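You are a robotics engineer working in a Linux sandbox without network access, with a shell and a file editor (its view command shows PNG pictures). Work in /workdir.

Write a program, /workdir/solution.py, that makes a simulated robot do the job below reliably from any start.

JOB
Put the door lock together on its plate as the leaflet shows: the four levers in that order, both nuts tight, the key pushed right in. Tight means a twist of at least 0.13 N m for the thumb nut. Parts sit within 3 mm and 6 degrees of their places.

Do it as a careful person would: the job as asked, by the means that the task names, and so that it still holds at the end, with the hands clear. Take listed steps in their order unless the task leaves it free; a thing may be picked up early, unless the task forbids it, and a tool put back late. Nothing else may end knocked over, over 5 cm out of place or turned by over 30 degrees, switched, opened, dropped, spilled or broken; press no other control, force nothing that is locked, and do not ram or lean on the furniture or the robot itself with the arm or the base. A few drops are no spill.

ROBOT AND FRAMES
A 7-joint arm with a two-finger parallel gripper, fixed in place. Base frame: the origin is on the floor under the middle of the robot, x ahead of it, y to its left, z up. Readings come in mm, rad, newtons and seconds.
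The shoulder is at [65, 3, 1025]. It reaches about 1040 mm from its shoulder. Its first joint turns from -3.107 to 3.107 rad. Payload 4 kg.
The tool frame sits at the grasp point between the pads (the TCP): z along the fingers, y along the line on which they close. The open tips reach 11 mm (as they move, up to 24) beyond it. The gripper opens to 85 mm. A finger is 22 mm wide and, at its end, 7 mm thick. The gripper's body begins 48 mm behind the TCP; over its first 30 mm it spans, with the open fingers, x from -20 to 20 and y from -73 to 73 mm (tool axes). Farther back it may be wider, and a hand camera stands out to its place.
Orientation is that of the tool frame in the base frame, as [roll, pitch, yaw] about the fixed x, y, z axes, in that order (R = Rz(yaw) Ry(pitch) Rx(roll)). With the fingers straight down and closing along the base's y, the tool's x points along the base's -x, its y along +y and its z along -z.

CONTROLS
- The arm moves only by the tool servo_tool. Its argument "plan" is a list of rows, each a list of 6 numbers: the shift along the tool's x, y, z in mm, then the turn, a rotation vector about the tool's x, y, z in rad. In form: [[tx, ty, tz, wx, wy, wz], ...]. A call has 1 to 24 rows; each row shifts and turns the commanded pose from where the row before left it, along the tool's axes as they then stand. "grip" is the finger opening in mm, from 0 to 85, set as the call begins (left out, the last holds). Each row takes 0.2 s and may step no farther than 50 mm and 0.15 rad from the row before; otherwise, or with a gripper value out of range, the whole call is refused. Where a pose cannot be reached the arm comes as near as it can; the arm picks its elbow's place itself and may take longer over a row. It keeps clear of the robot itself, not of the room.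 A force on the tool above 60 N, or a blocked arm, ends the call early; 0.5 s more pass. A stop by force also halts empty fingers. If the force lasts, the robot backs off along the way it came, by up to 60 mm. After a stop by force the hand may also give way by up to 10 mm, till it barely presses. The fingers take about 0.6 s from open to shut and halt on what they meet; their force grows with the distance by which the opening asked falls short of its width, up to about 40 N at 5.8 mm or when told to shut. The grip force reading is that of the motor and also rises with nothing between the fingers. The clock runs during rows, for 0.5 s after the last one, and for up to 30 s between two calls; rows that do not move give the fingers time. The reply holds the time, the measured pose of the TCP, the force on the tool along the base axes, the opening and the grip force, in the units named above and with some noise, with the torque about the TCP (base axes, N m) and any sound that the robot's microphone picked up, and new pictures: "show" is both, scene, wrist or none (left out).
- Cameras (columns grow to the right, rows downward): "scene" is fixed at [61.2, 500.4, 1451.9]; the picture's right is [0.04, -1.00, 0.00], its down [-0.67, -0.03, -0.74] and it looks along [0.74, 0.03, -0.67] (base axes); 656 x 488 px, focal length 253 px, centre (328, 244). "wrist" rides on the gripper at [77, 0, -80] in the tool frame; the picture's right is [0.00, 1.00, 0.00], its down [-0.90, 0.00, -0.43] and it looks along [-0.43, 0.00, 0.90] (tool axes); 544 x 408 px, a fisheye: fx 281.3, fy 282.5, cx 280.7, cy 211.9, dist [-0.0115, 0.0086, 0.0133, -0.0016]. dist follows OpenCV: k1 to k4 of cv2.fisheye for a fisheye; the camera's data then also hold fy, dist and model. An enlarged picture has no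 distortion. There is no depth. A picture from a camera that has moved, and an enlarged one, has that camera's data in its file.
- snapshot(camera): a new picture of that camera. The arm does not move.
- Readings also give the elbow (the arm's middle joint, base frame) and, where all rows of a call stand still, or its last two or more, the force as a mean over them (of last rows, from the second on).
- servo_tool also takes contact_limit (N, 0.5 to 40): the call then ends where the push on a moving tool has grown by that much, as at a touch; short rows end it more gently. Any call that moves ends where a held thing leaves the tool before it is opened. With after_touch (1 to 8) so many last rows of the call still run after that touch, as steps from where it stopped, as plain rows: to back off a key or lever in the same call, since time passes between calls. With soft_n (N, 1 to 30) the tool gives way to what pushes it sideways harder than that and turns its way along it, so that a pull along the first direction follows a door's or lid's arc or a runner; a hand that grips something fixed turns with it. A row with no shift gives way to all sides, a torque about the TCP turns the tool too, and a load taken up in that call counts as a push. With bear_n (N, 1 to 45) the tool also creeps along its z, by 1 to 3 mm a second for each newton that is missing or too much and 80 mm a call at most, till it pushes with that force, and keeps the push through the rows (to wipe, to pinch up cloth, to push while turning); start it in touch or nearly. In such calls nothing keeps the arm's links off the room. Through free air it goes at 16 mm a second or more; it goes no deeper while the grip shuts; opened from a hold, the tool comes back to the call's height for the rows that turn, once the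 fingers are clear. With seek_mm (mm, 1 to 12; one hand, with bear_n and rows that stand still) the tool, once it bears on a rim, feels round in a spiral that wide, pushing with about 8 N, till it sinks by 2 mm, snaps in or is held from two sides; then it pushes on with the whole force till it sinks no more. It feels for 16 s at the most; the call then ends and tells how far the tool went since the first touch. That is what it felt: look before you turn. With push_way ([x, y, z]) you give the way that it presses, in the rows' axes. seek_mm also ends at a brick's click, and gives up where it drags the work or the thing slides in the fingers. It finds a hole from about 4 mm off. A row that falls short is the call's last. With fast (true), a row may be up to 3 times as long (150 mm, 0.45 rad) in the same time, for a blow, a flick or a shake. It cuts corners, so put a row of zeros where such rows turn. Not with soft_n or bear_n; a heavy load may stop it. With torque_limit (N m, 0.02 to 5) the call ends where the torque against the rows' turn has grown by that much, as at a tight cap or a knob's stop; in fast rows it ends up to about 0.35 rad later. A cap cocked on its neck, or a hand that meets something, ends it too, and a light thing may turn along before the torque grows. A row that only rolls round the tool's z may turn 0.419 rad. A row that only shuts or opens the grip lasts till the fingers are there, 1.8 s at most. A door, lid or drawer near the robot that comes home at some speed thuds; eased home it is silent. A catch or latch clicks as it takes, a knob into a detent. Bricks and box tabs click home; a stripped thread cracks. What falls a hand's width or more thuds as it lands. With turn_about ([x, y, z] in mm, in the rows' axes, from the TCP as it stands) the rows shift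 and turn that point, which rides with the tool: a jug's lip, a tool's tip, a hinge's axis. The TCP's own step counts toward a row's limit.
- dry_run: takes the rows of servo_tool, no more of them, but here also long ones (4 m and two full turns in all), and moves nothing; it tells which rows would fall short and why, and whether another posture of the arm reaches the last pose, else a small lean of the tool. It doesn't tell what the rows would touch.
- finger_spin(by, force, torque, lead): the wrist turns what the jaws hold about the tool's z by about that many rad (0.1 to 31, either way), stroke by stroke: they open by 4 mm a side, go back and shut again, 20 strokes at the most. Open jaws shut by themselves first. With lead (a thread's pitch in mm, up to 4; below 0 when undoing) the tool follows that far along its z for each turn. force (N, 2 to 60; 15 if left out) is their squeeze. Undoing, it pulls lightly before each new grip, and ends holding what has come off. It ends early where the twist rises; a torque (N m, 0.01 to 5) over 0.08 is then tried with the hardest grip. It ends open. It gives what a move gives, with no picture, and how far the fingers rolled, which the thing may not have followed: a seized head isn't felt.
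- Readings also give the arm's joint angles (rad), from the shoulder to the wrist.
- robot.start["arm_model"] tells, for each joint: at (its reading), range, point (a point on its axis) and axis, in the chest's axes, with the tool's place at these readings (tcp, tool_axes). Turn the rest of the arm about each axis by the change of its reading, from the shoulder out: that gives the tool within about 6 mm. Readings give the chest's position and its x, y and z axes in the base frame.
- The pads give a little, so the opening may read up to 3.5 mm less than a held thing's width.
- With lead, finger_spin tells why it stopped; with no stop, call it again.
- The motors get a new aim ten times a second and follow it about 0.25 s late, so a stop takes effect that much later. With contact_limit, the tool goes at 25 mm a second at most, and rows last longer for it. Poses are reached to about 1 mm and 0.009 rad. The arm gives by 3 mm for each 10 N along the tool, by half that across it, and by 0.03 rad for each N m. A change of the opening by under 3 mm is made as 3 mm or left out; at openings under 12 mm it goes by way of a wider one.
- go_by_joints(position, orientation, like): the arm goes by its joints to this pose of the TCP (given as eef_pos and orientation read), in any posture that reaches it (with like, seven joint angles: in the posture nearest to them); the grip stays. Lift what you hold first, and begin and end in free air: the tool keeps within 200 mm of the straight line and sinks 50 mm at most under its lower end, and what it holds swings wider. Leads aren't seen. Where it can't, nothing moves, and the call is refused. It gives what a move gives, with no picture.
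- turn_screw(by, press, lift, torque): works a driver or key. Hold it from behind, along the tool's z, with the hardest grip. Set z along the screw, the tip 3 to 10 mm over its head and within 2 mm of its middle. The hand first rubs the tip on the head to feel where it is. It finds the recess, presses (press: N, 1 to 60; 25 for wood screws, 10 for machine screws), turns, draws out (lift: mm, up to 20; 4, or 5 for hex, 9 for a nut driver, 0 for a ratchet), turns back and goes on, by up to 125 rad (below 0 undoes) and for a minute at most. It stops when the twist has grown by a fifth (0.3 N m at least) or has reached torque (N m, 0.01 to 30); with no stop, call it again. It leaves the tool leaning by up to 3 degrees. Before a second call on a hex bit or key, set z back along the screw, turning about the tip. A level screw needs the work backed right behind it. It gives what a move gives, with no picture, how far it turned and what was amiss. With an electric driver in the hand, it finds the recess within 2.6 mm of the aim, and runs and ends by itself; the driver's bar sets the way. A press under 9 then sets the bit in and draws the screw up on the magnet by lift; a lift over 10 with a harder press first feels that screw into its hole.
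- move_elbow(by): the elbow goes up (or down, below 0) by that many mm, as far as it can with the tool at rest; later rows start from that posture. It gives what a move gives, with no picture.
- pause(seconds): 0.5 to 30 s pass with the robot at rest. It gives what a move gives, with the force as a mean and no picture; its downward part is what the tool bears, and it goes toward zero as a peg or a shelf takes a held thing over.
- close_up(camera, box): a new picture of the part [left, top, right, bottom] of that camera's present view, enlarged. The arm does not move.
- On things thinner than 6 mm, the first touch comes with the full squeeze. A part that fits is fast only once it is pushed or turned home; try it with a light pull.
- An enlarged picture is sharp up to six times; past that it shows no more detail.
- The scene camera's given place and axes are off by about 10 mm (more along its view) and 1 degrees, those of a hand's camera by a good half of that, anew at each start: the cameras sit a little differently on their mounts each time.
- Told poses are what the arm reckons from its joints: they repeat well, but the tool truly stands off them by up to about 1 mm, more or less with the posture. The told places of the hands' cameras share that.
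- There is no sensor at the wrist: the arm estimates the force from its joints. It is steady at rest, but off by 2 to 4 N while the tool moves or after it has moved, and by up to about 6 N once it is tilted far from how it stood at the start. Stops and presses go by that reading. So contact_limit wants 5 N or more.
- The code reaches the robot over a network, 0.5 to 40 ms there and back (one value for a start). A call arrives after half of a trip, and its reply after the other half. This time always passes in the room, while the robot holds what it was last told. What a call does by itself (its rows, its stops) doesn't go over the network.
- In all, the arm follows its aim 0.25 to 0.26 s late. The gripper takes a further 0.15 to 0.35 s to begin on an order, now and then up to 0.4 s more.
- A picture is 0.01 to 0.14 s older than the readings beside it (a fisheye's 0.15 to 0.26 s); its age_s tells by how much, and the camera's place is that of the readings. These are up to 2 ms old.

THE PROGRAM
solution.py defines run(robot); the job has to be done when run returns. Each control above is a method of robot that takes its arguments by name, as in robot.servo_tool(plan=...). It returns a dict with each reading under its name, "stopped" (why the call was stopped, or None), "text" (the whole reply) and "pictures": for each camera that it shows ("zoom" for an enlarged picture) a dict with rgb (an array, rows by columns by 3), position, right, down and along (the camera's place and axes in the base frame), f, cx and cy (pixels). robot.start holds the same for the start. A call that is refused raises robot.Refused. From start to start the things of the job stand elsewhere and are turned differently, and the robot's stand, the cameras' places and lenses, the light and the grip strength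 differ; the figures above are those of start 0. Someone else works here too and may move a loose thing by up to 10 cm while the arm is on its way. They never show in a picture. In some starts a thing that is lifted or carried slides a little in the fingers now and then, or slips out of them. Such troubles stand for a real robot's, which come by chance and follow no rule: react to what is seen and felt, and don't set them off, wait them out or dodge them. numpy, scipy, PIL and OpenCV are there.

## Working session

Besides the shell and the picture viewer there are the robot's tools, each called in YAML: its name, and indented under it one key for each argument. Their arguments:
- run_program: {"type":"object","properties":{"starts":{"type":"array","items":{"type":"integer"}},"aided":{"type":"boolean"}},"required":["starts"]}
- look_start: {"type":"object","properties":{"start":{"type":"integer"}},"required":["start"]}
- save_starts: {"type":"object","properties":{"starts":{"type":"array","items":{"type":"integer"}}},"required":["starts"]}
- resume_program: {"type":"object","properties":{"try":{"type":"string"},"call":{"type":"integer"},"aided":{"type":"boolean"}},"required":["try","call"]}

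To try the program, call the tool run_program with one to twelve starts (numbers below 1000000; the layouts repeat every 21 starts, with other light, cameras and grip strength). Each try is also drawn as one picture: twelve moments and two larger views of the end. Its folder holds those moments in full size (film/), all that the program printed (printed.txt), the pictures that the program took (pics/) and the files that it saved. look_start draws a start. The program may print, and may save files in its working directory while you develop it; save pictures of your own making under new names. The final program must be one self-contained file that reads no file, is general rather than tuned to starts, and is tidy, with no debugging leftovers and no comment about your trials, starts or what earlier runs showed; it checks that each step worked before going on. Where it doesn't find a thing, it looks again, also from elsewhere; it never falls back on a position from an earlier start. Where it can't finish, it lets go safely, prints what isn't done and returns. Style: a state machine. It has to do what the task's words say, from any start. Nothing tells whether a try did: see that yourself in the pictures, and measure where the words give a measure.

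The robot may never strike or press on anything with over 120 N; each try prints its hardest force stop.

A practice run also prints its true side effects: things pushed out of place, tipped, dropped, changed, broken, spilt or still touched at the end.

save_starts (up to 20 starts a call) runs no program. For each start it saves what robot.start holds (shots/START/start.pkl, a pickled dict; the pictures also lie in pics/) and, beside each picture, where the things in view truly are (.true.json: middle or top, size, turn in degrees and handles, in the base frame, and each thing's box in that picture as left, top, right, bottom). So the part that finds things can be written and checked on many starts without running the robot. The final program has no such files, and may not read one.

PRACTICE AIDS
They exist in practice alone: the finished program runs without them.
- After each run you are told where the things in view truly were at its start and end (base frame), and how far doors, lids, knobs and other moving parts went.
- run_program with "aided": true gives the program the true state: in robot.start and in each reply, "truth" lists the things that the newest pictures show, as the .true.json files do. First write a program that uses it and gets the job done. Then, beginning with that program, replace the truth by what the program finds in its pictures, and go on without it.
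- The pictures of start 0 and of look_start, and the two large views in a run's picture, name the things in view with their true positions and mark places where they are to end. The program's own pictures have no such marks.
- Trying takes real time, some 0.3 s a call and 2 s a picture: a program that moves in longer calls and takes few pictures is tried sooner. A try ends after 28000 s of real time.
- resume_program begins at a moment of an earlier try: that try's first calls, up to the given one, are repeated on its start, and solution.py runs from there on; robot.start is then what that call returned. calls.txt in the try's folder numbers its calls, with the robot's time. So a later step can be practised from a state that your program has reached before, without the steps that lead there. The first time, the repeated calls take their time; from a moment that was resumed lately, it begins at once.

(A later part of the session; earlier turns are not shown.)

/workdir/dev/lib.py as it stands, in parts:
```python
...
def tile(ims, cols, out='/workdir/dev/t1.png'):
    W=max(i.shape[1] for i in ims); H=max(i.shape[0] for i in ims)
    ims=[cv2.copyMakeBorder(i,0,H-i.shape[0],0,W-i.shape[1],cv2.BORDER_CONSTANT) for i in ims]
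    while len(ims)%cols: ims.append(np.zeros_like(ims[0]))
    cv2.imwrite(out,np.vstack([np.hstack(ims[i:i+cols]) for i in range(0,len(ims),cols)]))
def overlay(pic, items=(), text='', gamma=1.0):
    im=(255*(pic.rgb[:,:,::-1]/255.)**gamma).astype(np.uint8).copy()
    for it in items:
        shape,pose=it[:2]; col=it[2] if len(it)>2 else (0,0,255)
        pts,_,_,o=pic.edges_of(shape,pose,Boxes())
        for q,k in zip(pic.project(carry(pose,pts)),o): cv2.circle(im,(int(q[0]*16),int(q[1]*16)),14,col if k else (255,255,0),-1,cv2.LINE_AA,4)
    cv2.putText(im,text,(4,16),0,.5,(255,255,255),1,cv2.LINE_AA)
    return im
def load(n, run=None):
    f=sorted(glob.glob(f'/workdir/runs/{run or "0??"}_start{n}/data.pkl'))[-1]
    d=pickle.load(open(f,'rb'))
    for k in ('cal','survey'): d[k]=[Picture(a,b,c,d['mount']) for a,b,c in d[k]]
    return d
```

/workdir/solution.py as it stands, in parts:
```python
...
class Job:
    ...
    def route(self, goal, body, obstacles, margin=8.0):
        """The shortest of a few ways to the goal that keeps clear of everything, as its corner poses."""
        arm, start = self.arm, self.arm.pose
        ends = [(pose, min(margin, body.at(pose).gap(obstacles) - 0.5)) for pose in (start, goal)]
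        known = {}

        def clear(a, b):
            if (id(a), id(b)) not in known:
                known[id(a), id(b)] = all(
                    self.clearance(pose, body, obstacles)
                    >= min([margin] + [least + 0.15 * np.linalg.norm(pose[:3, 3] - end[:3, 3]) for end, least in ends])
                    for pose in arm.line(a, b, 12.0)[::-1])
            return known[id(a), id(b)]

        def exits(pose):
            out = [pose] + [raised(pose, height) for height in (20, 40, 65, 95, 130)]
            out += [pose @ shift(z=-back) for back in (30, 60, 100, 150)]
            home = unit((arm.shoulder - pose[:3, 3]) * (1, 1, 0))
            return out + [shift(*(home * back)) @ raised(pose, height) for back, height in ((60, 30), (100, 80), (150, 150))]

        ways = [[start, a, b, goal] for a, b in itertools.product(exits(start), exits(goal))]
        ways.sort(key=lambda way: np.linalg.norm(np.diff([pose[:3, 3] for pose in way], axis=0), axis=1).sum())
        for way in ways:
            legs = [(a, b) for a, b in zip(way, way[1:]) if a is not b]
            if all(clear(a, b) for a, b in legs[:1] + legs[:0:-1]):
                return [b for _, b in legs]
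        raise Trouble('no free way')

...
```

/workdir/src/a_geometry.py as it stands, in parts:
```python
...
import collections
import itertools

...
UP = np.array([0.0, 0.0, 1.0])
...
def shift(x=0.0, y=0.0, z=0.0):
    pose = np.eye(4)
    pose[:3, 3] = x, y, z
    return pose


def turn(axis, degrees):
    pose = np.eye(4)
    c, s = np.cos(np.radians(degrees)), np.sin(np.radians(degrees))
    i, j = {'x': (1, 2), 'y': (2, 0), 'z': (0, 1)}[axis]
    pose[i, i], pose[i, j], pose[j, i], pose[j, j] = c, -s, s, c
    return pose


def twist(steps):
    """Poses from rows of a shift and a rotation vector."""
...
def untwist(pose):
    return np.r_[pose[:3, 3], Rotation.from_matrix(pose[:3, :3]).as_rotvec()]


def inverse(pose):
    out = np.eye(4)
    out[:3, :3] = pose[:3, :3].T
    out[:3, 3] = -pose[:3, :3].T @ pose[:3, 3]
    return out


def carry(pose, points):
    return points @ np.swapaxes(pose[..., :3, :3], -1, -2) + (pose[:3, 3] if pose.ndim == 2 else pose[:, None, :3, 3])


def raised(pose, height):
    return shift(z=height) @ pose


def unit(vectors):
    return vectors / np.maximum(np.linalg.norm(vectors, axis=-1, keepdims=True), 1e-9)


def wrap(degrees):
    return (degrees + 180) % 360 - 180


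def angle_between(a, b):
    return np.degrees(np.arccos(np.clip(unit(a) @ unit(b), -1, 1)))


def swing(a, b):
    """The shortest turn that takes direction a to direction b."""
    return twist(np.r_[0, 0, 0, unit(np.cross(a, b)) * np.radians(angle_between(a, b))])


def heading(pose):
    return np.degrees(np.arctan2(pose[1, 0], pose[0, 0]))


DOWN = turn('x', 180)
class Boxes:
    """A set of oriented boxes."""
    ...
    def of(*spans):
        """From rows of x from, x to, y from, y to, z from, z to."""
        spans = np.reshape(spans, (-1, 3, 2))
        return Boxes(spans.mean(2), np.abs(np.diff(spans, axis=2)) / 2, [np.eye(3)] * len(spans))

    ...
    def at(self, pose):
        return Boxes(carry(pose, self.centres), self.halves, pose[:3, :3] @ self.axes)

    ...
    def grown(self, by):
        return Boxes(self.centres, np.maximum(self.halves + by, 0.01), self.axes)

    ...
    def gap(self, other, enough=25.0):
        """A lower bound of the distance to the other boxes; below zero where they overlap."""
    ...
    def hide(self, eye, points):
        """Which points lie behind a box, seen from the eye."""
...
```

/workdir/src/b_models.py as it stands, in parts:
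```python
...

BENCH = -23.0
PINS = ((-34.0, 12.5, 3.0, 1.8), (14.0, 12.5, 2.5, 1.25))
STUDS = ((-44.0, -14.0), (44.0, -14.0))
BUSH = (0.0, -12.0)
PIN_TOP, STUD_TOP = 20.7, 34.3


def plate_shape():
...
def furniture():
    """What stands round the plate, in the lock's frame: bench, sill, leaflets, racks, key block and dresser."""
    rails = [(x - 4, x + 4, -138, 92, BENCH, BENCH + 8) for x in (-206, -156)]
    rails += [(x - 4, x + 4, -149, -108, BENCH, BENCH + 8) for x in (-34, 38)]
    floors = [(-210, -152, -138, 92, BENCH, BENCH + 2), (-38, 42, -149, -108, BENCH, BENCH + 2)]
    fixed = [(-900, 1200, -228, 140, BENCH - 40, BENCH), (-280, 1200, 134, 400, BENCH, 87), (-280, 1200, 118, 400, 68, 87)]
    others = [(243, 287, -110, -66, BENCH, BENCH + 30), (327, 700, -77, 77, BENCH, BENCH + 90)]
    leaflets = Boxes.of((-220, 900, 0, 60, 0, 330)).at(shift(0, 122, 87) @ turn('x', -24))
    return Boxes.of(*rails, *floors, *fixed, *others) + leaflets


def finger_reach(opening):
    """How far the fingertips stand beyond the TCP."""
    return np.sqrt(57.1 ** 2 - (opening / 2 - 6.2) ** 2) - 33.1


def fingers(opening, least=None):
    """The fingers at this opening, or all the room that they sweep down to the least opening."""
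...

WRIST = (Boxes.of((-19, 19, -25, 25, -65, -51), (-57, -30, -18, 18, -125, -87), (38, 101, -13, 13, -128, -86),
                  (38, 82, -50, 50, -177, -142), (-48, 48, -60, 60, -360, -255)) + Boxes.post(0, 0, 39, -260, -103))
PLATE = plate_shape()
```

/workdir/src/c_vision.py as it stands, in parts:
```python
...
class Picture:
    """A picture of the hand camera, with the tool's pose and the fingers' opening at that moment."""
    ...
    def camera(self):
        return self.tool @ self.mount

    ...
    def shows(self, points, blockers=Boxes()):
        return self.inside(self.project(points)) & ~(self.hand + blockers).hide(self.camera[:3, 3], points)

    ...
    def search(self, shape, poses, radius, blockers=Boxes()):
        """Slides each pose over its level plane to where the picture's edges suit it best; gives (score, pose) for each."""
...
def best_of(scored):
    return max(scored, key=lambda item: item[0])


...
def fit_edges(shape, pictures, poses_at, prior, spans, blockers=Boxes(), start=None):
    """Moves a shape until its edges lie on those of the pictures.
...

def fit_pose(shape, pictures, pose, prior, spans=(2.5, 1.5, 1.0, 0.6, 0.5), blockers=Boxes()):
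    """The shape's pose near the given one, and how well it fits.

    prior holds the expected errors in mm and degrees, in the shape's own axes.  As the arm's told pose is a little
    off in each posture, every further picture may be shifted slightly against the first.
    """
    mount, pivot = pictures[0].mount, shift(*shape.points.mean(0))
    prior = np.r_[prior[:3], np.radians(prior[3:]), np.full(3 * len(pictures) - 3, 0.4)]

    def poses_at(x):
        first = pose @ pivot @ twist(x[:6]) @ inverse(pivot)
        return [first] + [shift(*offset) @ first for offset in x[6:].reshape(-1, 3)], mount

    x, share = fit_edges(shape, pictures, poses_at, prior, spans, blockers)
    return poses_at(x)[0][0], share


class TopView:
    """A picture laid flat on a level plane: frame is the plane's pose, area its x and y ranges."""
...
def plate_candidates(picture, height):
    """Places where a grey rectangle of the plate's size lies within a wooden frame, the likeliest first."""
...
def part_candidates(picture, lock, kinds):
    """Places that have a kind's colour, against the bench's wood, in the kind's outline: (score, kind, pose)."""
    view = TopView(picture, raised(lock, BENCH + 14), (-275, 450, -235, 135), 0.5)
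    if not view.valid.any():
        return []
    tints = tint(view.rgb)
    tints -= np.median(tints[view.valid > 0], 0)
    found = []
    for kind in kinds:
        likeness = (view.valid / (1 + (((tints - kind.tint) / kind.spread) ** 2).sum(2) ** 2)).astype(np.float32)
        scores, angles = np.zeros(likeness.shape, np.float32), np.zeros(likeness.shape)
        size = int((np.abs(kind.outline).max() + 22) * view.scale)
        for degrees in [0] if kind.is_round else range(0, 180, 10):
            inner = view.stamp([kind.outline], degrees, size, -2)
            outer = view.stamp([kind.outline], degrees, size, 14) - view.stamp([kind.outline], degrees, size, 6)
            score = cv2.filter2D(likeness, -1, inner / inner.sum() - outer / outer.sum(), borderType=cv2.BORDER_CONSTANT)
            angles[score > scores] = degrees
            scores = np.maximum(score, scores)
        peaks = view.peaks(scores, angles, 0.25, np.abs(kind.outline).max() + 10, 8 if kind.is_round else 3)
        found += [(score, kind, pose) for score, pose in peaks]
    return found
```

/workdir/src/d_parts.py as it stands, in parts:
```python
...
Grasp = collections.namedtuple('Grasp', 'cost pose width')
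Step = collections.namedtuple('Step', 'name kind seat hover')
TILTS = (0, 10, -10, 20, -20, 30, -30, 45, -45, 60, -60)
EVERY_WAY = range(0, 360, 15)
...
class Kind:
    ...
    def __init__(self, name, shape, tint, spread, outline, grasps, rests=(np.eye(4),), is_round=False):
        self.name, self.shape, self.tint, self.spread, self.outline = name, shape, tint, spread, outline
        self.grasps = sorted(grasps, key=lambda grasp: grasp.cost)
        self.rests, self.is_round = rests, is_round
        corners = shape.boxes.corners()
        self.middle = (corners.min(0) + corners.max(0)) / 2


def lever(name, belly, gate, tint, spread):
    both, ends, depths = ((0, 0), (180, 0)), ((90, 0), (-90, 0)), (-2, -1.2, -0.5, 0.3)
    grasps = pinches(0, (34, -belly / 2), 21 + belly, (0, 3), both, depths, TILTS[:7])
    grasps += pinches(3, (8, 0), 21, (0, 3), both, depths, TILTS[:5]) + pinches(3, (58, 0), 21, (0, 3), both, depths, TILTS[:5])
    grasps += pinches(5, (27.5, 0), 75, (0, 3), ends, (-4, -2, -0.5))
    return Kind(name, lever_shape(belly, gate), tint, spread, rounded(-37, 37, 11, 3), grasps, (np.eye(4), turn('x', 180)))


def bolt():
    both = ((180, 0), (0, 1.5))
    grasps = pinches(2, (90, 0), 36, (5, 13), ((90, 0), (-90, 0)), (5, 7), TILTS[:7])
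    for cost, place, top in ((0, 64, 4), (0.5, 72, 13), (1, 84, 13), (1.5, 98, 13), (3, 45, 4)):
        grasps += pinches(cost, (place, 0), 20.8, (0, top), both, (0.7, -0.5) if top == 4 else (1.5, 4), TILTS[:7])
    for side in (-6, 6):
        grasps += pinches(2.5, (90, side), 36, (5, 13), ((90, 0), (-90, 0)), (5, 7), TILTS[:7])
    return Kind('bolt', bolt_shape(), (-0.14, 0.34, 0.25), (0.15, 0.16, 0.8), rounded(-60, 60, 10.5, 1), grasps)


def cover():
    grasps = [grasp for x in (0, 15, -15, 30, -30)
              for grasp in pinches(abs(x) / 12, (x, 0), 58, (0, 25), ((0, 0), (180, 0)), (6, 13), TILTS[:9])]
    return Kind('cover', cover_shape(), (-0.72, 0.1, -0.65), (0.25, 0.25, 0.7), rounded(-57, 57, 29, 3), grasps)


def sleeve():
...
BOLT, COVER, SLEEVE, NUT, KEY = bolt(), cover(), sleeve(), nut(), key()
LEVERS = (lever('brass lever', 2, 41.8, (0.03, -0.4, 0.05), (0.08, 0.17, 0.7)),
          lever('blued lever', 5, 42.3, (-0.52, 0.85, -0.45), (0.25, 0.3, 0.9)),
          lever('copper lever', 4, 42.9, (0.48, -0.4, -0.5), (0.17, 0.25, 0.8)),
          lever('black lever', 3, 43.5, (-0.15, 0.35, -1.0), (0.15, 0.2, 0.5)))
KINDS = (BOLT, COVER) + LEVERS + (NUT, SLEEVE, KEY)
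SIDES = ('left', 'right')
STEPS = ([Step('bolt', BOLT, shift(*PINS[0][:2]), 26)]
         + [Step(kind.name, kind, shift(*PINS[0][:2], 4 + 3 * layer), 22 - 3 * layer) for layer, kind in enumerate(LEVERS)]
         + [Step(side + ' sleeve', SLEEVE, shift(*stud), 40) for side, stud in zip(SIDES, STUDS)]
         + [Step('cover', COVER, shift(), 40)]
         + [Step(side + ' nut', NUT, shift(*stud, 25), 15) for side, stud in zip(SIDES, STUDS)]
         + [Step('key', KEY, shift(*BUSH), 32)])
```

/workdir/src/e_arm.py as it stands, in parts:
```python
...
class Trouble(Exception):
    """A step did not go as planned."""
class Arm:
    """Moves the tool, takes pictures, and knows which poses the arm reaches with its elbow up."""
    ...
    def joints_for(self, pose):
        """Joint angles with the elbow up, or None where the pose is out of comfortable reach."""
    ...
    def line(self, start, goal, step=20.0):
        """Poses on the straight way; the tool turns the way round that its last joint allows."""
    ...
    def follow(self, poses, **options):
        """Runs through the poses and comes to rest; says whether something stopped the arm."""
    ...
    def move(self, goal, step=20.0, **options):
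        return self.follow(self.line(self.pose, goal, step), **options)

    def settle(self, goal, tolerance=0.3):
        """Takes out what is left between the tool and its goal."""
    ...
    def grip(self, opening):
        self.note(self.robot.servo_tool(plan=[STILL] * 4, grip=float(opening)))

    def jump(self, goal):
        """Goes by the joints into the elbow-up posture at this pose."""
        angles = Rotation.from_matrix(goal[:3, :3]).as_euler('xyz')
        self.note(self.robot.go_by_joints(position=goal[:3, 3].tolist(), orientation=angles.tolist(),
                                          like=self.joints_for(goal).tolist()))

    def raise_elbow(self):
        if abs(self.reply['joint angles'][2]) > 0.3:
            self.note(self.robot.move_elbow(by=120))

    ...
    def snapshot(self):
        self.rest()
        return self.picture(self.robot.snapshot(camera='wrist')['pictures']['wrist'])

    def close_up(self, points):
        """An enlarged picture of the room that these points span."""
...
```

```bash
cd /workdir && python3 - <<'E'
s=open('src/c_vision.py').read()
s=s.replace('''    view = TopView(picture, raised(lock, BENCH + 14), (-275, 450, -235, 135), 0.5)
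    if not view.valid.any():
        return []
''','''    level, eye = 12, carry(inverse(lock), picture.camera[:3, 3])
    bench = eye[:2, None] + (np.array(BENCH_TOP) - eye[:2, None]) * (1 - level / (eye[2] - BENCH))
    view = TopView(picture, raised(lock, BENCH + level), bench.ravel(), 0.5)
    if not view.valid.any():
        return []
''')
s+='''def locate(kind, pictures, guesses, radius, blockers, prior=(3, 3, 3, 12, 8, 4)):
    """The pose near one of the guesses that suits the pictures best, as (share, pose)."""
    searches = [picture.search(kind.shape, guesses, radius, blockers) for picture in pictures]
    fits = []
    for found in sorted(zip(*searches), key=lambda found: -sum(score for score, _ in found))[:4]:
        pose = found[0][1]
        middle = carry(pose, kind.middle)
        normal, target = 1e-3 * np.eye(3), 1e-3 * middle
        for picture, (_, seen) in zip(pictures, found):
            ray = unit(carry(seen, kind.middle) - picture.camera[:3, 3])
            across = np.eye(3) - np.outer(ray, ray)
            normal, target = normal + across, target + across @ picture.camera[:3, 3]
        pose = shift(*(np.linalg.solve(normal, target) - middle)) @ pose
        fits.append(fit_pose(kind.shape, pictures, pose, prior, blockers=blockers)[::-1])
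    return best_of(fits)


'''
s=s.replace("spans=(2.5, 1.5, 1.0, 0.6, 0.5)","spans=(2.5, 2.0, 1.5, 1.0, 0.6, 0.5)")
open('src/c_vision.py','w').write(s)
s=open('src/b_models.py').read()
s=s.replace("BENCH = -23.0\n","BENCH = -23.0\nBENCH_TOP = ((-261, 450), (-224, 131))\n")
s=s.replace("PIN_TOP, STUD_TOP = 20.7, 34.3\n","PIN_TOP, STUD_TOP = 20.7, 34.3\nKEY_BLOCK = (265.0, -85.0, -20.0)\n")
s=s.replace("others = [(243, 287, -110, -66, BENCH, BENCH + 30), (327, 700, -77, 77, BENCH, BENCH + 90)]","others = [(243, 287, -108, -64, BENCH, BENCH + 30), (325, 700, -79, 79, BENCH, BENCH + 90)]")
s=s.replace("(-900, 1200, -228, 140, BENCH - 40, BENCH)","(-900, 1200, -228, 140, BENCH - 40, BENCH - 0.7)")
open('src/b_models.py','w').write(s)
s=open('src/d_parts.py').read()
s=s.replace("grasps, (np.eye(4), turn('x', 180)))","grasps,\n                [turn('x', roll) for roll in (0, 25, -25, 180)])")
s=s.replace('''        self.middle = (corners.min(0) + corners.max(0)) / 2
''','''        self.middle = (corners.min(0) + corners.max(0)) / 2

    def guesses(self, place, yaw, floor):
        """Poses in which the part may lie over this place."""
        poses = []
        for index, rest in enumerate(self.rests):
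            yaws = yaw + np.add.outer((0, 180), (0, -5, 5, -10, 10)).ravel()
            for angle in (range(0, 360, 15) if index else [yaw]) if self.is_round else yaws:
                pose = shift(*place[:2]) @ turn('z', angle) @ rest @ shift(*-self.middle)
                poses.append(raised(pose, floor - self.shape.boxes.at(pose).corners()[:, 2].min()))
        return poses


class Thing:
    """A part and where it is."""

    def __init__(self, kind, pose):
        self.kind, self.pose = kind, pose

    @property
    def boxes(self):
        return self.kind.shape.boxes.at(self.pose)

    @property
    def middle(self):
        return carry(self.pose, self.kind.middle)
''')
open('src/d_parts.py','w').write(s)
E
cat > src/f_bench.py <<'E'
# ----------------------------------------------------------------------- moving and looking at the bench

SIGHTS = ((0.3, 0.05), (-0.3, 0.5), (-0.3, 0.05), (0.3, 0.5), (0.0, 0.75), (0.6, 0.3), (-0.6, 0.3), (0.0, -0.3))
GOOD_FIT = 0.62


class Bench:
    """What is known of the bench, and how to move over it and look at it."""

    def __init__(self, arm):
        self.arm = arm
        self.lock, self.fixed = None, Boxes()
        self.loose, self.built, self.carried = [], [], None

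    def settle_on(self, lock):
        self.lock, self.fixed = lock, (furniture() + PLATE.boxes).at(lock)

    def obstacles(self, without=None):
        return sum((thing.boxes for thing in self.loose + self.built if thing is not without), self.fixed)

    def blockers(self, without=None):
        return self.obstacles(without).grown(-1.5)

    def body(self):
        """All that moves with the tool, in the tool's frame."""
        return fingers(self.arm.opening) + WRIST + (self.carried.boxes if self.carried else Boxes())

    def clearance(self, pose, body, obstacles):
        return -np.inf if self.arm.joints_for(pose) is None else body.at(pose).gap(obstacles)

    def route(self, goal, margin=8.0):
        """The shortest of a few ways to the goal that keeps clear of everything, as its corner poses."""
        arm, start, body, obstacles = self.arm, self.arm.pose, self.body(), self.obstacles()
        ends = [(pose, body.at(pose).gap(obstacles) - 0.5) for pose in (start, goal)]
        known = {}

        def clear(a, b):
            if (id(a), id(b)) not in known:
                known[id(a), id(b)] = all(
                    self.clearance(pose, body, obstacles)
                    >= min([margin] + [least + 0.15 * np.linalg.norm(pose[:3, 3] - end[:3, 3]) for end, least in ends])
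                    for pose in arm.line(a, b, 12.0)[::-1])
            return known[id(a), id(b)]

        def exits(pose):
            out = [pose] + [raised(pose, height) for height in (20, 40, 65, 95, 130)]
            out += [pose @ shift(z=-back) for back in (30, 60, 100, 150)]
            home = unit((arm.shoulder - pose[:3, 3]) * (1, 1, 0))
            return out + [shift(*(home * back)) @ raised(pose, height) for back, height in ((60, 30), (100, 80), (150, 150))]

        ways = [[start, a, b, goal] for a, b in itertools.product(exits(start), exits(goal))]
        ways.sort(key=lambda way: np.linalg.norm(np.diff([pose[:3, 3] for pose in way], axis=0), axis=1).sum())
        for way in ways:
            legs = [(a, b) for a, b in zip(way, way[1:]) if a is not b]
            if all(clear(a, b) for a, b in legs[:1] + legs[:0:-1]):
                return [b for _, b in legs]
        raise Trouble('there is no free way')

    def travel(self, goal):
        self.arm.raise_elbow()
        way = [self.arm.pose] + self.route(goal)
        step = 18.0 if self.carried else 30.0
        if self.arm.follow([pose for a, b in zip(way, way[1:]) for pose in self.arm.line(a, b, step)]):
            raise Trouble('the arm was stopped on its way')
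        if np.linalg.norm(self.arm.pose[:3, 3] - goal[:3, 3]) > 6:
            raise Trouble('the arm fell short')

    def viewpoint(self, target, sight, distance, yaws=None):
        """A tool pose from which the camera sees the target along this sight, which is given in the lock's frame."""
        arm, body, obstacles = self.arm, self.body(), self.obstacles()
        sight = self.lock[:3, :3] @ unit(np.r_[sight, -1.0])
        present = heading(arm.pose) - heading(self.lock)
        yaws = yaws or sorted(range(0, 360, 30), key=lambda yaw: abs(wrap(yaw - present)))
        for share, yaw in itertools.product((0, 0.5, 1, 1.5), yaws):
            pose = (twist(share * untwist(swing(-UP, sight))) @ turn('z', heading(self.lock)) @ turn('x', 12 * share ** 2)
                    @ turn('z', yaw) @ DOWN)
            pose[:3, 3] = target - distance * sight - pose[:3, :3] @ arm.mount[:3, 3]
            x, y, z = sight @ pose[:3, :3]
            if -0.1 < -x / z < 0.5 and abs(y / z) < 0.5 and self.clearance(pose, body, obstacles) > 15:
                return pose
        return None

    def scan(self):
        """Looks round from where the arm stands and brings the list of loose parts up to date."""
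        picture = self.arm.snapshot()
        kinds = [kind for kind in KINDS if self.wanted(kind)]
        candidates = sorted(part_candidates(picture, self.lock, kinds), key=lambda item: -item[0])
        for thing in list(self.loose):
            if thing.kind is not KEY and self.in_plain_view(picture, thing) and not any(
                    kind is thing.kind and np.linalg.norm((pose[:3, 3] - thing.middle)[:2]) < 14 for _, kind, pose in candidates):
                self.loose.remove(thing)
        for _, kind, pose in candidates:
            spot = Boxes.of((-2, 2, -2, 2, -12, 12)).at(pose)
            if (len(self.things(kind)) < self.wanted(kind) and spot.gap(PLATE.boxes.part([1]).at(self.lock)) > 0
                    and all(spot.gap(thing.boxes) > 2 for thing in self.loose)):
                self.examine(kind, kind.guesses(pose[:3, 3], heading(pose), self.lock[2, 3] + BENCH + 3))

    def in_plain_view(self, picture, thing):
        corners = thing.boxes.grown(2).corners()
        corners = corners[corners[:, 2] > thing.middle[2]]
        return (picture.shows(corners, self.blockers(thing)).all()
                and angle_between(thing.middle - picture.camera[:3, 3], -UP) < 32)

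    def wanted(self, kind):
        """How many parts of this kind should lie about."""
        return sum(step.kind is kind for step in STEPS[len(self.built) + bool(self.carried):])

    def things(self, kind):
        return [thing for thing in self.loose if thing.kind is kind]

    def examine(self, kind, guesses):
        """Takes a close look at a place and notes the part if it is there."""
        picture = self.arm.close_up(Thing(kind, guesses[0]).boxes.grown(18).corners())
        share, pose = locate(kind, [picture], guesses, 14, self.blockers())
        thing = Thing(kind, pose)
        note('examine', kind.name, share, self.show(pose))
        if share > GOOD_FIT and all(thing.boxes.grown(-3).gap(other.boxes) > 0 for other in self.loose):
            self.loose.append(thing)

    def show(self, pose):
        local = inverse(self.lock) @ pose
        return np.r_[local[:3, 3], Rotation.from_matrix(local[:3, :3]).as_euler('xyz', degrees=True)].round(1)

    def measure(self, thing):
        """Finds a part's exact pose from two sides; says whether it is still there."""
        kind, pictures, used = thing.kind, [], []
        for sight in SIGHTS:
            if len(used) == 2 or any(np.hypot(*np.subtract(sight, other)) < 0.44 for other in used):
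                continue
            pose = self.viewpoint(thing.middle, sight, 200)
            if pose is None or self.blockers(thing).hide((pose @ self.arm.mount)[:3, 3], thing.middle[None] + 3 * UP)[0]:
                continue
            self.travel(pose)
            pictures.append(self.arm.close_up(thing.boxes.grown(12).corners()))
            used.append(sight)
        if not pictures:
            raise Trouble(f'the {kind.name} cannot be looked at')
        floor = thing.boxes.corners()[:, 2].min()
        guesses = [thing.pose] + ([] if kind is KEY else kind.guesses(thing.middle, heading(thing.pose), floor))
        share, pose = locate(kind, pictures, guesses, 12, self.blockers(thing))
        note('measure', kind.name, share, self.show(pose), used)
        keep('measure', kind, pictures, pose)
        if share > GOOD_FIT:
            thing.pose = self.grounded(kind, pose)
        return share > GOOD_FIT

    def grounded(self, kind, pose):
        """The pose made exact where the part lies flat on the bench."""
        level = self.lock[2, 3] + BENCH
        if angle_between(pose[:3, 2], UP) < (6 if kind.is_round else 2.5):
            middle = carry(pose, kind.middle)
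            if abs(middle[2] - kind.middle[2] - level) < 1.3:
                return shift(*middle[:2], level + kind.middle[2]) @ turn('z', heading(pose)) @ shift(*-kind.middle)
        return pose


E
cat > src/g_job.py <<'E'
# ------------------------------------------------------------------------------------------- the job

class State(enum.Enum):
    FIND_PLATE = enum.auto()
    CALIBRATE = enum.auto()
    SURVEY = enum.auto()
    LOCATE = enum.auto()
    PICK = enum.auto()
    SET_DOWN = enum.auto()
    ALIGN = enum.auto()
    INSERT = enum.auto()
    TIGHTEN = enum.auto()
    RELEASE = enum.auto()
    CHECK = enum.auto()
    RECOVER = enum.auto()
    FINISH = enum.auto()
    DONE = enum.auto()


class Job:
    """The state machine; each state is a method that returns the next state."""

    def __init__(self, robot):
        self.robot, self.arm = robot, Arm(robot)
        self.bench = Bench(self.arm)
        self.part = self.width = self.seat = self.lift = self.plate = None
        self.setbacks = 0

    def run(self):
        state = State.FIND_PLATE
        while state is not State.DONE:
            note('STATE', state.name, self)
            try:
                state = getattr(self, state.name.lower())()
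            except (Trouble, self.robot.Refused) as trouble:
                print(f'{state.name.lower()}: {trouble}')
                self.setbacks += 1
                state = State.RECOVER if self.setbacks <= 3 else State.DONE

    @property
    def step(self):
        return STEPS[len(self.bench.built)]

    # The plate and the camera

    def lookout(self, bearing):
        return shift(*self.arm.shoulder) @ turn('z', bearing) @ shift(340, 0, 20) @ turn('y', -40) @ DOWN

    def find_plate(self):
        arm = self.arm
        first = arm.bearing(arm.pose[:3, 3])
        arm.elbow_up([self.lookout(first + side) @ shift(z=ahead) for side in (0, 25, -25) for ahead in (0, 60)])
        for bearing in (0, 45, -45, 90, -90):
            arm.move(self.lookout(first + bearing), 30)
            for _, pose in plate_candidates(arm.snapshot(), 763):
                if pose[:3, 1] @ (pose[:3, 3] - arm.shoulder) < 0:
                    pose = pose @ turn('z', 180)
                pose = pose @ shift(x=6)
                picture = arm.close_up(PLATE.boxes.at(pose).grown(30).corners())
                match, pose = best_of(picture.search(PLATE, [pose @ turn('z', a) for a in np.arange(-6, 7, 1.5)], 18))
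                if match > 0.55:
                    self.bench.settle_on(pose)
                    return State.CALIBRATE
        raise Trouble('the plate is not to be seen')

    def calibrate(self):
        """Finds the plate's pose and the camera's mount together, from views all round."""
        arm, bench = self.arm, self.bench
        pictures, x, share, rough = [], np.zeros(12), 0.0, bench.lock
        prior = np.r_[10, 10, 8, 0.004, 0.004, 0.05, 4, 4, 8, 0.01, 0.01, 0.01]
        for yaw, front, side, distance in ((90, 5, 0, 250), (110, 28, 0, 210), (180, 5, 15, 200), (180, 5, -25, 190),
                                           (0, 5, 25, 190), (0, 5, -15, 200)):
            for outward in (0, 8, 16, 24):
                pose = bench.lock @ turn('x', front + outward) @ turn('y', side) @ turn('z', yaw) @ DOWN
                pose = pose @ shift(*(distance * unit(np.array([0.2, 0, -1])) - arm.mount[:3, 3]))
                if bench.clearance(pose, bench.body(), bench.obstacles()) > 15:
                    break
            else:
                continue
            bench.travel(pose)
            pictures.append(arm.close_up(PLATE.boxes.at(bench.lock).corners()))
            if len(pictures) == 1:
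                rough = best_of(pictures[0].search(PLATE, [rough @ turn('z', a) for a in np.arange(-6, 7, 1.5)], 30))[1]
            x, share = fit_edges(PLATE, pictures, lambda x: ([rough @ twist(x[:6])] * len(pictures), arm.told_mount @ twist(x[6:])),
                                 prior, (7, 5, 4, 3, 2, 1.5, 1, 0.6, 0.5), start=x)
            arm.mount = arm.told_mount @ twist(x[6:])
            lock = rough @ twist(x[:6])
            bench.settle_on(shift(*lock[:3, 3]) @ turn('z', heading(lock)))
        note('calibrated', len(pictures), share, bench.lock[:3, 3], x[6:9], np.degrees(x[3:5]))
        if len(pictures) < 3 or share < 0.55:
            raise Trouble('the pictures of the plate do not agree')
        return State.SURVEY

    # Finding and taking a part

    def survey(self):
        bench = self.bench
        for x in (280, 130, -20, -170):
            pose = bench.viewpoint(carry(bench.lock, np.array([x, -50, BENCH])), (-0.15, 0.1), 290, (0, 180, 30, 150, 90))
            if pose is not None:
                bench.travel(pose)
                if x == 280 and bench.wanted(KEY) > len(bench.things(KEY)):
                    bench.examine(KEY, [bench.lock @ shift(*KEY_BLOCK)])
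                bench.scan()
        return State.LOCATE

    def locate(self):
        bench, kind = self.bench, self.step.kind
        if not bench.things(kind):
            raise Trouble(f'the {kind.name} is not to be seen')
        seat = (bench.lock @ self.step.seat)[:3, 3]
        self.part = min(bench.things(kind), key=lambda thing: np.linalg.norm(thing.middle - seat))
        if not bench.measure(self.part):
            bench.loose.remove(self.part)
            bench.scan()
            return State.LOCATE
        return State.PICK

    def room_at(self, tool, width, obstacles):
        """The cost and the opening with which the hand can come to this pose and close, or None."""
        if any(self.arm.joints_for(tool @ shift(z=-back)) is None for back in (0, 55)):
            return None
        for cost, play, margin in ((0, 6, 3.0), (1, 4, 2.0), (3, 2.5, 0.8)):
            opening = min(85, max(width + 2 * play, 14))
            hand = padded_hand(opening, width, margin)
            if all(hand.at(tool @ shift(z=-back)).gap(obstacles) > 0 for back in (0, 25, 55)):
                return cost, opening
        return None

    def seating(self, held, width):
        """How a part held like this can go in: (cost, seat in the lock's frame, height to let go at), or None."""
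        bench, step = self.bench, self.step
        hand, obstacles = padded_hand(min(85, max(width + 8, 15)), width, 0.8, 0.8), bench.obstacles(self.part)
        yaws = sorted(EVERY_WAY, key=lambda yaw: abs(wrap(yaw + heading(inverse(held)) - 90))) if step.kind.is_round else [0]
        for lift, yaw in itertools.product(np.arange(*step.lifts, 0.7), yaws):
            seat = step.seat @ turn('z', yaw)
            tools = [bench.lock @ raised(seat, height) @ inverse(held) for height in (lift, step.hover)]
            if step.kind is NUT and angle_between(tools[0][:3, 2], -UP) > 6:
                return None
            if all(bench.clearance(tool, hand, obstacles) > 0 for tool in tools):
                return lift / 5, seat, lift
        return None

    def choose_grasp(self, part):
        """The best grasp and its opening; one with which the part can go straight in is much preferred."""
        obstacles, best = self.bench.obstacles(part), (np.inf, None, None)
        for grasp in part.kind.grasps:
            if grasp.cost >= best[0]:
                break
            room = self.room_at(part.pose @ grasp.pose, grasp.width, obstacles)
            if room and grasp.cost + room[0] < best[0]:
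                seating = self.seating(inverse(grasp.pose), grasp.width)
                lean = angle_between((part.pose @ grasp.pose)[:3, 2], -UP)
                cost = grasp.cost + room[0] + lean / 30 + (seating[0] if seating else 8)
                best = min(best, (cost, grasp, room[1]), key=lambda item: item[0])
        return best

    def pick(self):
        arm, bench, part = self.arm, self.bench, self.part
        cost, grasp, opening = self.choose_grasp(part)
        if grasp is None:
            raise Trouble(f'the {part.kind.name} cannot be reached')
        note('grasp', cost, bench.show(bench.lock @ grasp.pose), grasp.width, opening)
        arm.grip(opening)
        bench.travel(part.pose @ grasp.pose @ shift(z=-55))
        picture = arm.close_up(part.boxes.grown(10).corners())
        share, pose = locate(part.kind, [picture], [part.pose], 4, bench.blockers(part), (1.5, 1.5, 0.2, 0.3, 0.3, 1))
        note('last look', share, untwist(inverse(part.pose) @ pose))
        keep('last', part.kind, [picture], pose)
        if share < 0.45:
            return State.LOCATE
        part.pose = pose
        goal = pose @ grasp.pose
        arm.move(goal @ shift(z=-28), 8)
        if arm.move(goal, 4, contact_limit=12) and np.linalg.norm(arm.pose[:3, 3] - goal[:3, 3]) > 2:
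            raise Trouble('the fingers met something')
        arm.settle(goal)
        note('at grasp', untwist(inverse(goal) @ arm.pose), arm.reply['contact_force'])
        arm.grip(0)
        note('gripped', arm.opening, arm.reply['grip_force'], arm.reply['contact_force'])
        self.width = grasp.width
        bench.loose.remove(part)
        bench.carried = Thing(part.kind, inverse(arm.pose) @ part.pose)
        self.check_grip()
        arm.move(raised(arm.pose, 34 if part.kind is KEY else 12), 4)
        self.check_grip()
        return State.ALIGN

    def check_grip(self):
        if not max(self.width - 4.5, 0.5) < self.arm.opening < self.width + 2.5:
            raise Trouble(f'the {self.step.kind.name} is not in the fingers')

    def free_spots(self, kind):
        """Places to put a part down, the nearest first; the rack comes before the bare bench."""
        bench = self.bench
        spots = [(0, shift(-181, y, BENCH + 8)) for y in range(-120, 80, 10) if kind in LEVERS]
        spots += [(400, shift(x, y, BENCH)) for x in range(-200, 300, 20) for y in range(-170, 60, 20)]
        spots.sort(key=lambda item: item[0] + np.linalg.norm((bench.lock @ item[1] - self.arm.pose)[:3, 3]))
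        for rack, spot in spots:
            for yaw in (0, 180) if not rack else range(0, 360, 45):
                yield bench.lock @ spot @ turn('z', yaw) @ shift(*-kind.middle[:2])

    def set_down(self):
        """Puts the part down where it can be taken again in a better way."""
        arm, bench, kind = self.arm, self.bench, self.step.kind
        self.measure_held()
        held, obstacles = bench.carried.pose, bench.obstacles()
        opening = min(85, max(self.width + 10, 15))
        hand = padded_hand(opening, self.width, 2, 0.5)
        good = [grasp for grasp in kind.grasps[:40] if self.seating(inverse(grasp.pose), grasp.width)][:4]
        for spot in self.free_spots(kind):
            if kind.shape.boxes.grown((10, 10, 0)).at(raised(spot, 0.5)).gap(obstacles) < 0:
                continue
            tools = [raised(spot, lift) @ inverse(held) for lift in np.arange(0.5, 9)]
            tool = next((tool for tool in tools if bench.clearance(tool, hand, obstacles) > 0), None)
            if (tool is not None and bench.clearance(raised(tool, 20), hand, obstacles) > 0
                    and any(self.room_at(spot @ grasp.pose, grasp.width, obstacles) for grasp in good)):
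                break
        else:
            raise Trouble(f'there is no room to put the {kind.name} down')
        note('spot', bench.show(spot), bench.show(tool @ held))
        bench.travel(raised(tool, 20))
        arm.move(tool, 2, contact_limit=6)
        self.let_go(opening)
        bench.loose.append(Thing(kind, spot))
        return State.LOCATE

    def let_go(self, opening):
        self.arm.grip(opening)
        self.bench.carried = None
        self.arm.move(self.arm.pose @ shift(z=-45), 6)

    # Putting a part in

    def measure_held(self):
        """Finds the part's pose in the fingers, where it may have slid."""
        arm, carried = self.arm, self.bench.carried
        self.check_grip()
        pose = arm.pose @ carried.pose
        picture = arm.close_up(carried.kind.shape.boxes.at(pose).grown(8).corners())
        pivot = arm.pose @ shift(z=finger_reach(self.width) - 4)
        guesses = [pivot @ turn('y', angle) @ inverse(pivot) @ pose for angle in (0, 4, -4, 9, -9, 15, -15)]
        prior = (2, 2, 1.5, 1.5, 1.5, 1) if carried.kind.is_round else (2, 2, 2, 4, 4, 2)
        share, seen = locate(carried.kind, [picture], guesses, 6, self.bench.blockers(), prior)
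        note('held', share, untwist(inverse(pose) @ seen) * (1, 1, 1, 57, 57, 57))
        keep('held', carried.kind, [picture], seen)
        if share < 0.45:
            raise Trouble(f'the {carried.kind.name} cannot be made out in the fingers')
        carried.pose = inverse(arm.pose) @ seen

    def measure_plate(self):
        """The plate's pose as it shows from here, since the told pose of the tool is a little off in each posture."""
        arm, bench = self.arm, self.bench
        picture = arm.close_up(PLATE.boxes.part(slice(1, None)).at(bench.lock).corners())
        blockers = sum((thing.boxes for thing in bench.built), bench.carried.boxes.at(arm.pose)).grown(1)
        pose, share = fit_pose(PLATE, [picture], bench.lock, (1, 1, 0.3, 0.05, 0.05, 0.2), (1.5, 1, 0.6, 0.5), blockers)
        note('plate', share, untwist(inverse(bench.lock) @ pose) * (1, 1, 1, 57, 57, 57))
        keep('plate', None, [picture], pose)
        return pose if share > 0.5 else bench.lock

    def tool_for(self, height):
        """The tool's pose that holds the part this high over its seat."""
        return self.plate @ raised(self.seat, height) @ inverse(self.bench.carried.pose)

    def align(self):
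        arm, bench = self.arm, self.bench
        self.plate = bench.lock
        for attempt in range(4):
            seating = self.seating(bench.carried.pose, self.width)
            if seating is None:
                return State.SET_DOWN
            _, self.seat, self.lift = seating
            error = untwist(inverse(arm.pose) @ self.tool_for(self.step.hover))
            if attempt and np.linalg.norm(error[:3]) < 3 and np.linalg.norm(error[3:]) < 0.04:
                return State.INSERT
            bench.travel(self.tool_for(self.step.hover))
            self.measure_held()
            self.plate = self.measure_plate()
        raise Trouble(f'the {self.step.name} does not come to rest in the fingers')

    def misfit(self, pose, height):
        """How far a part's extremities are from where they should be at this height over the seat: across and up."""
        kind, ideal = self.step.kind, self.plate @ raised(self.seat, height)
        points = np.array([[0, 0, 0], 2 * kind.middle]) if kind.is_round else kind.shape.boxes.corners()
        miss = carry(pose, points) - carry(ideal, points)
        return np.linalg.norm(miss[:, :2], axis=1).max(), miss[:, 2].max()

    def insert(self):
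        arm, bench, step = self.arm, self.bench, self.step
        arm.settle(self.tool_for(step.hover))
        goal = self.tool_for(self.lift)
        stopped = arm.move(goal, 2, contact_limit=7)
        note('inserted', stopped, self.lift, untwist(inverse(goal) @ arm.pose), arm.reply['contact_force'])
        if step.kind is NUT:
            return State.TIGHTEN
        self.measure_held()
        across, up = self.misfit(arm.pose @ bench.carried.pose, self.lift)
        note('misfit', across, up)
        if across > 3 or up > 3.5:
            arm.move(raised(arm.pose, step.hover - self.lift), 4)
            raise Trouble(f'the {step.name} does not go in')
        return State.RELEASE

    def tighten(self):
        for _ in range(4):
            reply = self.arm.note(self.robot.finger_spin(by=31, force=15, torque=0.25, lead=1.0))
            note('spin', reply['text'])
        return State.RELEASE

    def release(self):
        self.let_go(min(85, max(self.width + 8, 15)))
        return State.CHECK

    def check(self):
        arm, bench, step = self.arm, self.bench, self.step
        part = Thing(step.kind, self.plate @ self.seat)
        picture = arm.close_up(part.boxes.grown(12).corners())
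        share, pose = locate(step.kind, [picture], [part.pose], 3, bench.blockers(), (1, 1, 0.5, 1, 1, 1))
        across, up = self.misfit(pose, 0)
        note('check', step.name, share, across, up, bench.show(pose))
        keep('check', step.kind, [picture], pose)
        bench.built.append(part)
        self.setbacks = 0
        return State.LOCATE if len(bench.built) < len(STEPS) else State.FINISH

    def recover(self):
        return State.ALIGN if self.bench.carried else State.DONE

    def finish(self):
        self.bench.travel(self.lookout(self.arm.bearing(self.bench.lock[:3, 3])))
        return State.DONE


def run(robot):
    Job(robot).run()
E
python3 - <<'E'
s=open('/workdir/src/a_geometry.py').read()
s=s.replace('import itertools','import enum\nimport itertools'); open('/workdir/src/a_geometry.py','w').write(s)
s=open('/workdir/src/b_models.py').read()
s=s.replace('''WRIST = (''','''def padded_hand(opening, least, sideways, ahead=0.0):
    """The hand with some air round it: a little at the fingertips and more farther back."""
    both = fingers(opening, least)
    return (both.part([0, 1, 5, 6]).grown((sideways, sideways, ahead)) + both.part([2, 3, 4, 7, 8, 9]).grown(3)
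            + WRIST.grown(9))


WRIST = (''')
s=s.replace("PLATE = plate_shape()\n","PLATE = plate_shape()\n\n\n").rstrip('\n')+'\n\n\n'
open('/workdir/src/b_models.py','w').write(s)
s=open('/workdir/src/d_parts.py').read()
s=s.replace("'name kind seat hover'","'name kind seat hover lifts'")
i=s.index('STEPS = (')
s=s[:i]+'''STEPS = ([Step('bolt', BOLT, shift(*PINS[0][:2]), 27, (0.5, 7))]
         + [Step(kind.name, kind, shift(*PINS[0][:2], height), 27 - height, (1, 16.5 - height))
            for height, kind in zip((4, 7, 10, 13), LEVERS)]
         + [Step(side + ' sleeve', SLEEVE, shift(*stud), 41, (1, 8)) for side, stud in zip(SIDES, STUDS)]
         + [Step('cover', COVER, shift(), 41, (0.3, 3))]
         + [Step(side + ' nut', NUT, shift(*stud, 25), 16, (3, 4)) for side, stud in zip(SIDES, STUDS)]
         + [Step('key', KEY, shift(*BUSH), 32, (-1, 0))])


'''
open('/workdir/src/d_parts.py','w').write(s)
s=open('/workdir/src/e_arm.py').read()
i=s.index('    def jump(self'); j=s.index('    def raise_elbow')
s=s[:i]+'''    def elbow_up(self, goals):
        """Where the arm stands in another posture, it goes by its joints to the first of these poses that it can."""
        joints = self.reply['joint angles']
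        for goal in goals if joints[1] < 0 or abs(joints[2]) > 0.5 else ():
            angles = Rotation.from_matrix(goal[:3, :3]).as_euler('xyz')
            with contextlib.suppress(self.robot.Refused):
                self.note(self.robot.go_by_joints(position=goal[:3, 3].tolist(), orientation=angles.tolist(),
                                                  like=self.joints_for(goal).tolist()))
                return

'''+s[j:]
open('/workdir/src/e_arm.py','w').write(s)
s=open('/workdir/src/a_geometry.py').read()
s=s.replace('import enum','import contextlib\nimport enum'); open('/workdir/src/a_geometry.py','w').write(s)
E
cat > dev/debug.py <<'E'


# ---- development only
import pickle, os, time
np.set_printoptions(precision=2, suppress=True, linewidth=200)
_log = open('log.txt', 'w') if not os.environ.get('OFFLINE') else None
_n = [0]
_job = [None]
def note(*a):
    if a[0] == 'STATE':
        job = _job[0] = a[2]; b = job.bench
        a = ('==', a[1], job.step.name if len(b.built) < len(STEPS) else '', 't=%.0f' % job.arm.reply['time'], 'call', _calls[0], 'cpu %.0f' % time.process_time())
        if _log: pickle.dump(dict(state=a[1], lock=b.lock, mount=job.arm.mount, told=job.arm.told_mount, start={k: v for k, v in _start[0].items()}if _calls[0]==0 else None, pose=job.arm.pose, opening=job.arm.opening,
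                 loose=[(t.kind.name, t.pose) for t in b.loose], built=[(t.kind.name, t.pose) for t in b.built],
                 carried=b.carried and (b.carried.kind.name, b.carried.pose), part=b.loose.index(job.part) if job.part in b.loose else None,
                 rest={k: v for k, v in vars(job).items() if k not in ('robot', 'arm', 'bench', 'part')}), open('state_%03d.pkl' % _calls[0], 'wb'))
    print(*[round(float(x), 2) if isinstance(x, (float, np.floating)) else x for x in a], file=_log, flush=True)
def keep(tag, kind, pictures, pose):
    _n[0] += 1
    if _log: pickle.dump((tag, kind and kind.name, [(p.data, p.tool, p.opening, p.mount) for p in pictures], pose), open('keep_%03d_%s.pkl' % (_n[0], tag), 'wb'))
_calls = [0]
_start = [None]
class _Counted:
    def __init__(s, r): s._r = r; s.start = r.start; s.Refused = r.Refused
    def __getattr__(s, k):
        def f(**kw):
            out = getattr(s._r, k)(**kw); _calls[0] += 1
            if out.get('stopped'): note('  stopped:', k, out['stopped'])
            if 'sound' in out and out['sound']: note('  sound:', out['sound'])
            return out
        return f
_print = print
def print(*a, **k):
    if 'file' not in k and _log: _print('!!', *a, file=_log, flush=True)
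    _print(*a, **k)
def run(robot):
    _start[0] = robot.start
    Job(_Counted(robot)).run()
E
cat > dev/build.sh <<'E'
cd /workdir && cat src/[a-z]_*.py dev/debug.py > solution.py && OFFLINE=1 python3 solution.py
E
cat >> dev/lib.py <<'E'
def note(*a): print(*[round(float(x), 2) if isinstance(x, (float, np.floating)) else x for x in a])
def keep(*a): pass
KIND={k.name:k for k in KINDS}
def kept(f):
    tag,k,ps,pose=pickle.load(open(f,'rb')); return tag,KIND.get(k),[Picture(*p) for p in ps],pose
E
cat > dev/show.py <<'E'
exec(open('/workdir/dev/lib.py').read())
run=sys.argv[1]; sel=sys.argv[2] if len(sys.argv)>2 else '*'; sc=float(sys.argv[3]) if len(sys.argv)>3 else .6
fs=sorted(glob.glob(f'/workdir/runs/{run}/keep_*.pkl'))
if '-' in sel: a,b=map(int,sel.split('-')); fs=[f for f in fs if a<=int(f.split('keep_')[1][:3])<=b]
elif sel!='*': fs=[f for f in fs if any(s in f.split('keep_')[1] for s in sel.split(','))]
ims=[]
for f in fs:
    tag,k,ps,pose=kept(f)
    for p in ps: ims.append(cv2.resize(overlay(p,[(k.shape if k else PLATE,pose)],f.split('keep_')[1][:-4],.75),None,fx=sc,fy=sc,interpolation=cv2.INTER_AREA))
tile(ims,min(len(ims),int(1900/(544*sc))))
E
sh dev/build.sh
```

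```text
(no output)
```

run_program:
  starts: [3]
  aided: true

```text
start 3: the program ran to its end; ended at 84 s after 67 calls; force stops 0; side effects: lock bolt is still touched; picture: runs/014_start3/film.png
truly, at the start (base frame, mm): lock bolt middle [501.0, 491.0, 746.0], turned -137.0 degrees; brass lever middle [441.0, 543.0, 749.0], turned -48.0 degrees; blued lever middle [384.0, 432.0, 748.0], turned -42.0 degrees; copper lever middle [478.0, 575.0, 749.0], turned -45.0 degrees; black lever middle [405.0, 505.0, 749.0], turned -45.0 degrees; spacer sleeve middle [583.0, 538.0, 751.0], turned -170.0 degrees; lock cover middle [732.0, 315.0, 752.0], turned 14.0 degrees; door key middle [698.0, 168.0, 775.0], turned -45.0 degrees; thumb nut middle [544.0, 253.0, 748.0], turned 59.0 degrees; thumb nut middle [608.0, 266.0, 748.0], turned -93.0 degrees; leaflet middle [708.0, 553.0, 995.0], turned -45.0 degrees
truly, at the end (base frame, mm): lock bolt middle [500.0, 491.0, 759.0], turned -137.0 degrees; brass lever middle [441.0, 543.0, 749.0], turned -48.0 degrees; blued lever middle [384.0, 432.0, 748.0], turned -42.0 degrees; copper lever middle [478.0, 575.0, 749.0], turned -45.0 degrees; black lever middle [405.0, 505.0, 749.0], turned -45.0 degrees; spacer sleeve middle [665.0, 467.0, 751.0], turned 91.0 degrees; spacer sleeve middle [583.0, 538.0, 751.0], turned -170.0 degrees; lock cover middle [732.0, 315.0, 752.0], turned 14.0 degrees; door key middle [698.0, 168.0, 775.0], turned -45.0 degrees; leaflet middle [708.0, 553.0, 995.0], turned -45.0 degrees; knurled nut middle [148.0, 552.0, 749.0], turned 135.0 degrees
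align: there is no free way
align: there is no free way
align: there is no free way
align: there is no free way
```

```bash
cd /workdir && cat runs/014_start3/log.txt; python3 dev/show.py 014_start3
```

```text
== FIND_PLATE bolt t=0 call 0 cpu 0
== CALIBRATE bolt t=8 call 5 cpu 3
calibrated 5 0.96 [572.77 416.03 763.3 ] [ -1.37  -1.15 -11.58] [-0.01 -0.  ]
== SURVEY bolt t=40 call 23 cpu 4
examine key 0.75 [266.1 -84.7 -19.2  -0.   -1.   -0.2]
examine cover 0.77 [185.2  41.  -23.6  -0.2   0.1  58.7]
examine nut 0.94 [133.5 -81.8 -21.   -0.4  -0.5  -0.3]
examine nut 0.92 [ 107.1 -133.2  -10.7 -179.5   86.9   13.9]
examine brass lever 0.84 [-214.8   -0.6  -19.8   -0.     0.5   -3.3]
examine copper lever 0.82 [-211.4   48.4  -19.6    1.     0.3    0.7]
examine black lever 0.81 [-212.3  -54.8  -18.8   -0.     0.2    0.1]
examine blued lever 0.66 [-173.1 -123.1  -18.5   -1.     2.7    3.8]
examine sleeve 0.64 [ 35.9  92.5 -11.8 176.1  80.2 -56.3]
examine bolt 0.42 [-91.2 -57.2 -20.    2.5   0.5  89.4]
examine bolt 0.86 [-100.7   49.3  -24.     0.5   -0.1  -92.4]
examine sleeve 0.6 [-77.7  91.4 -21.3  -0.6   0.4  -0. ]
examine sleeve 0.46 [-78.1  90.7 -21.4  -3.8  -0.7   0.1]
== LOCATE bolt t=58 call 49 cpu 7
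measure bolt 0.66 [-100.5   49.4  -23.4    0.8    0.1  -92.5] [(0.3, 0.05), (-0.3, 0.5)]
== PICK bolt t=67 call 55 cpu 7
grasp 2.1 [ 90.   -0.   27.8 180.    0.   90. ] 36 48
last look 0.81 [ 0.02 -0.64 -0.11  0.   -0.    0.  ]
at grasp [-0.05  0.26  0.56 -0.   -0.01 -0.  ] [0.8, -0.3, 1.9]
gripped 36.1 26.8 [0.6, 0.2, 1.4]
== ALIGN bolt t=84 call 67 cpu 7
!! align: there is no free way
== RECOVER bolt t=84 call 67 cpu 7
== ALIGN bolt t=84 call 67 cpu 7
!! align: there is no free way
== RECOVER bolt t=84 call 67 cpu 7
== ALIGN bolt t=84 call 67 cpu 7
!! align: there is no free way
== RECOVER bolt t=84 call 67 cpu 7
== ALIGN bolt t=84 call 67 cpu 7
!! align: there is no free way
```

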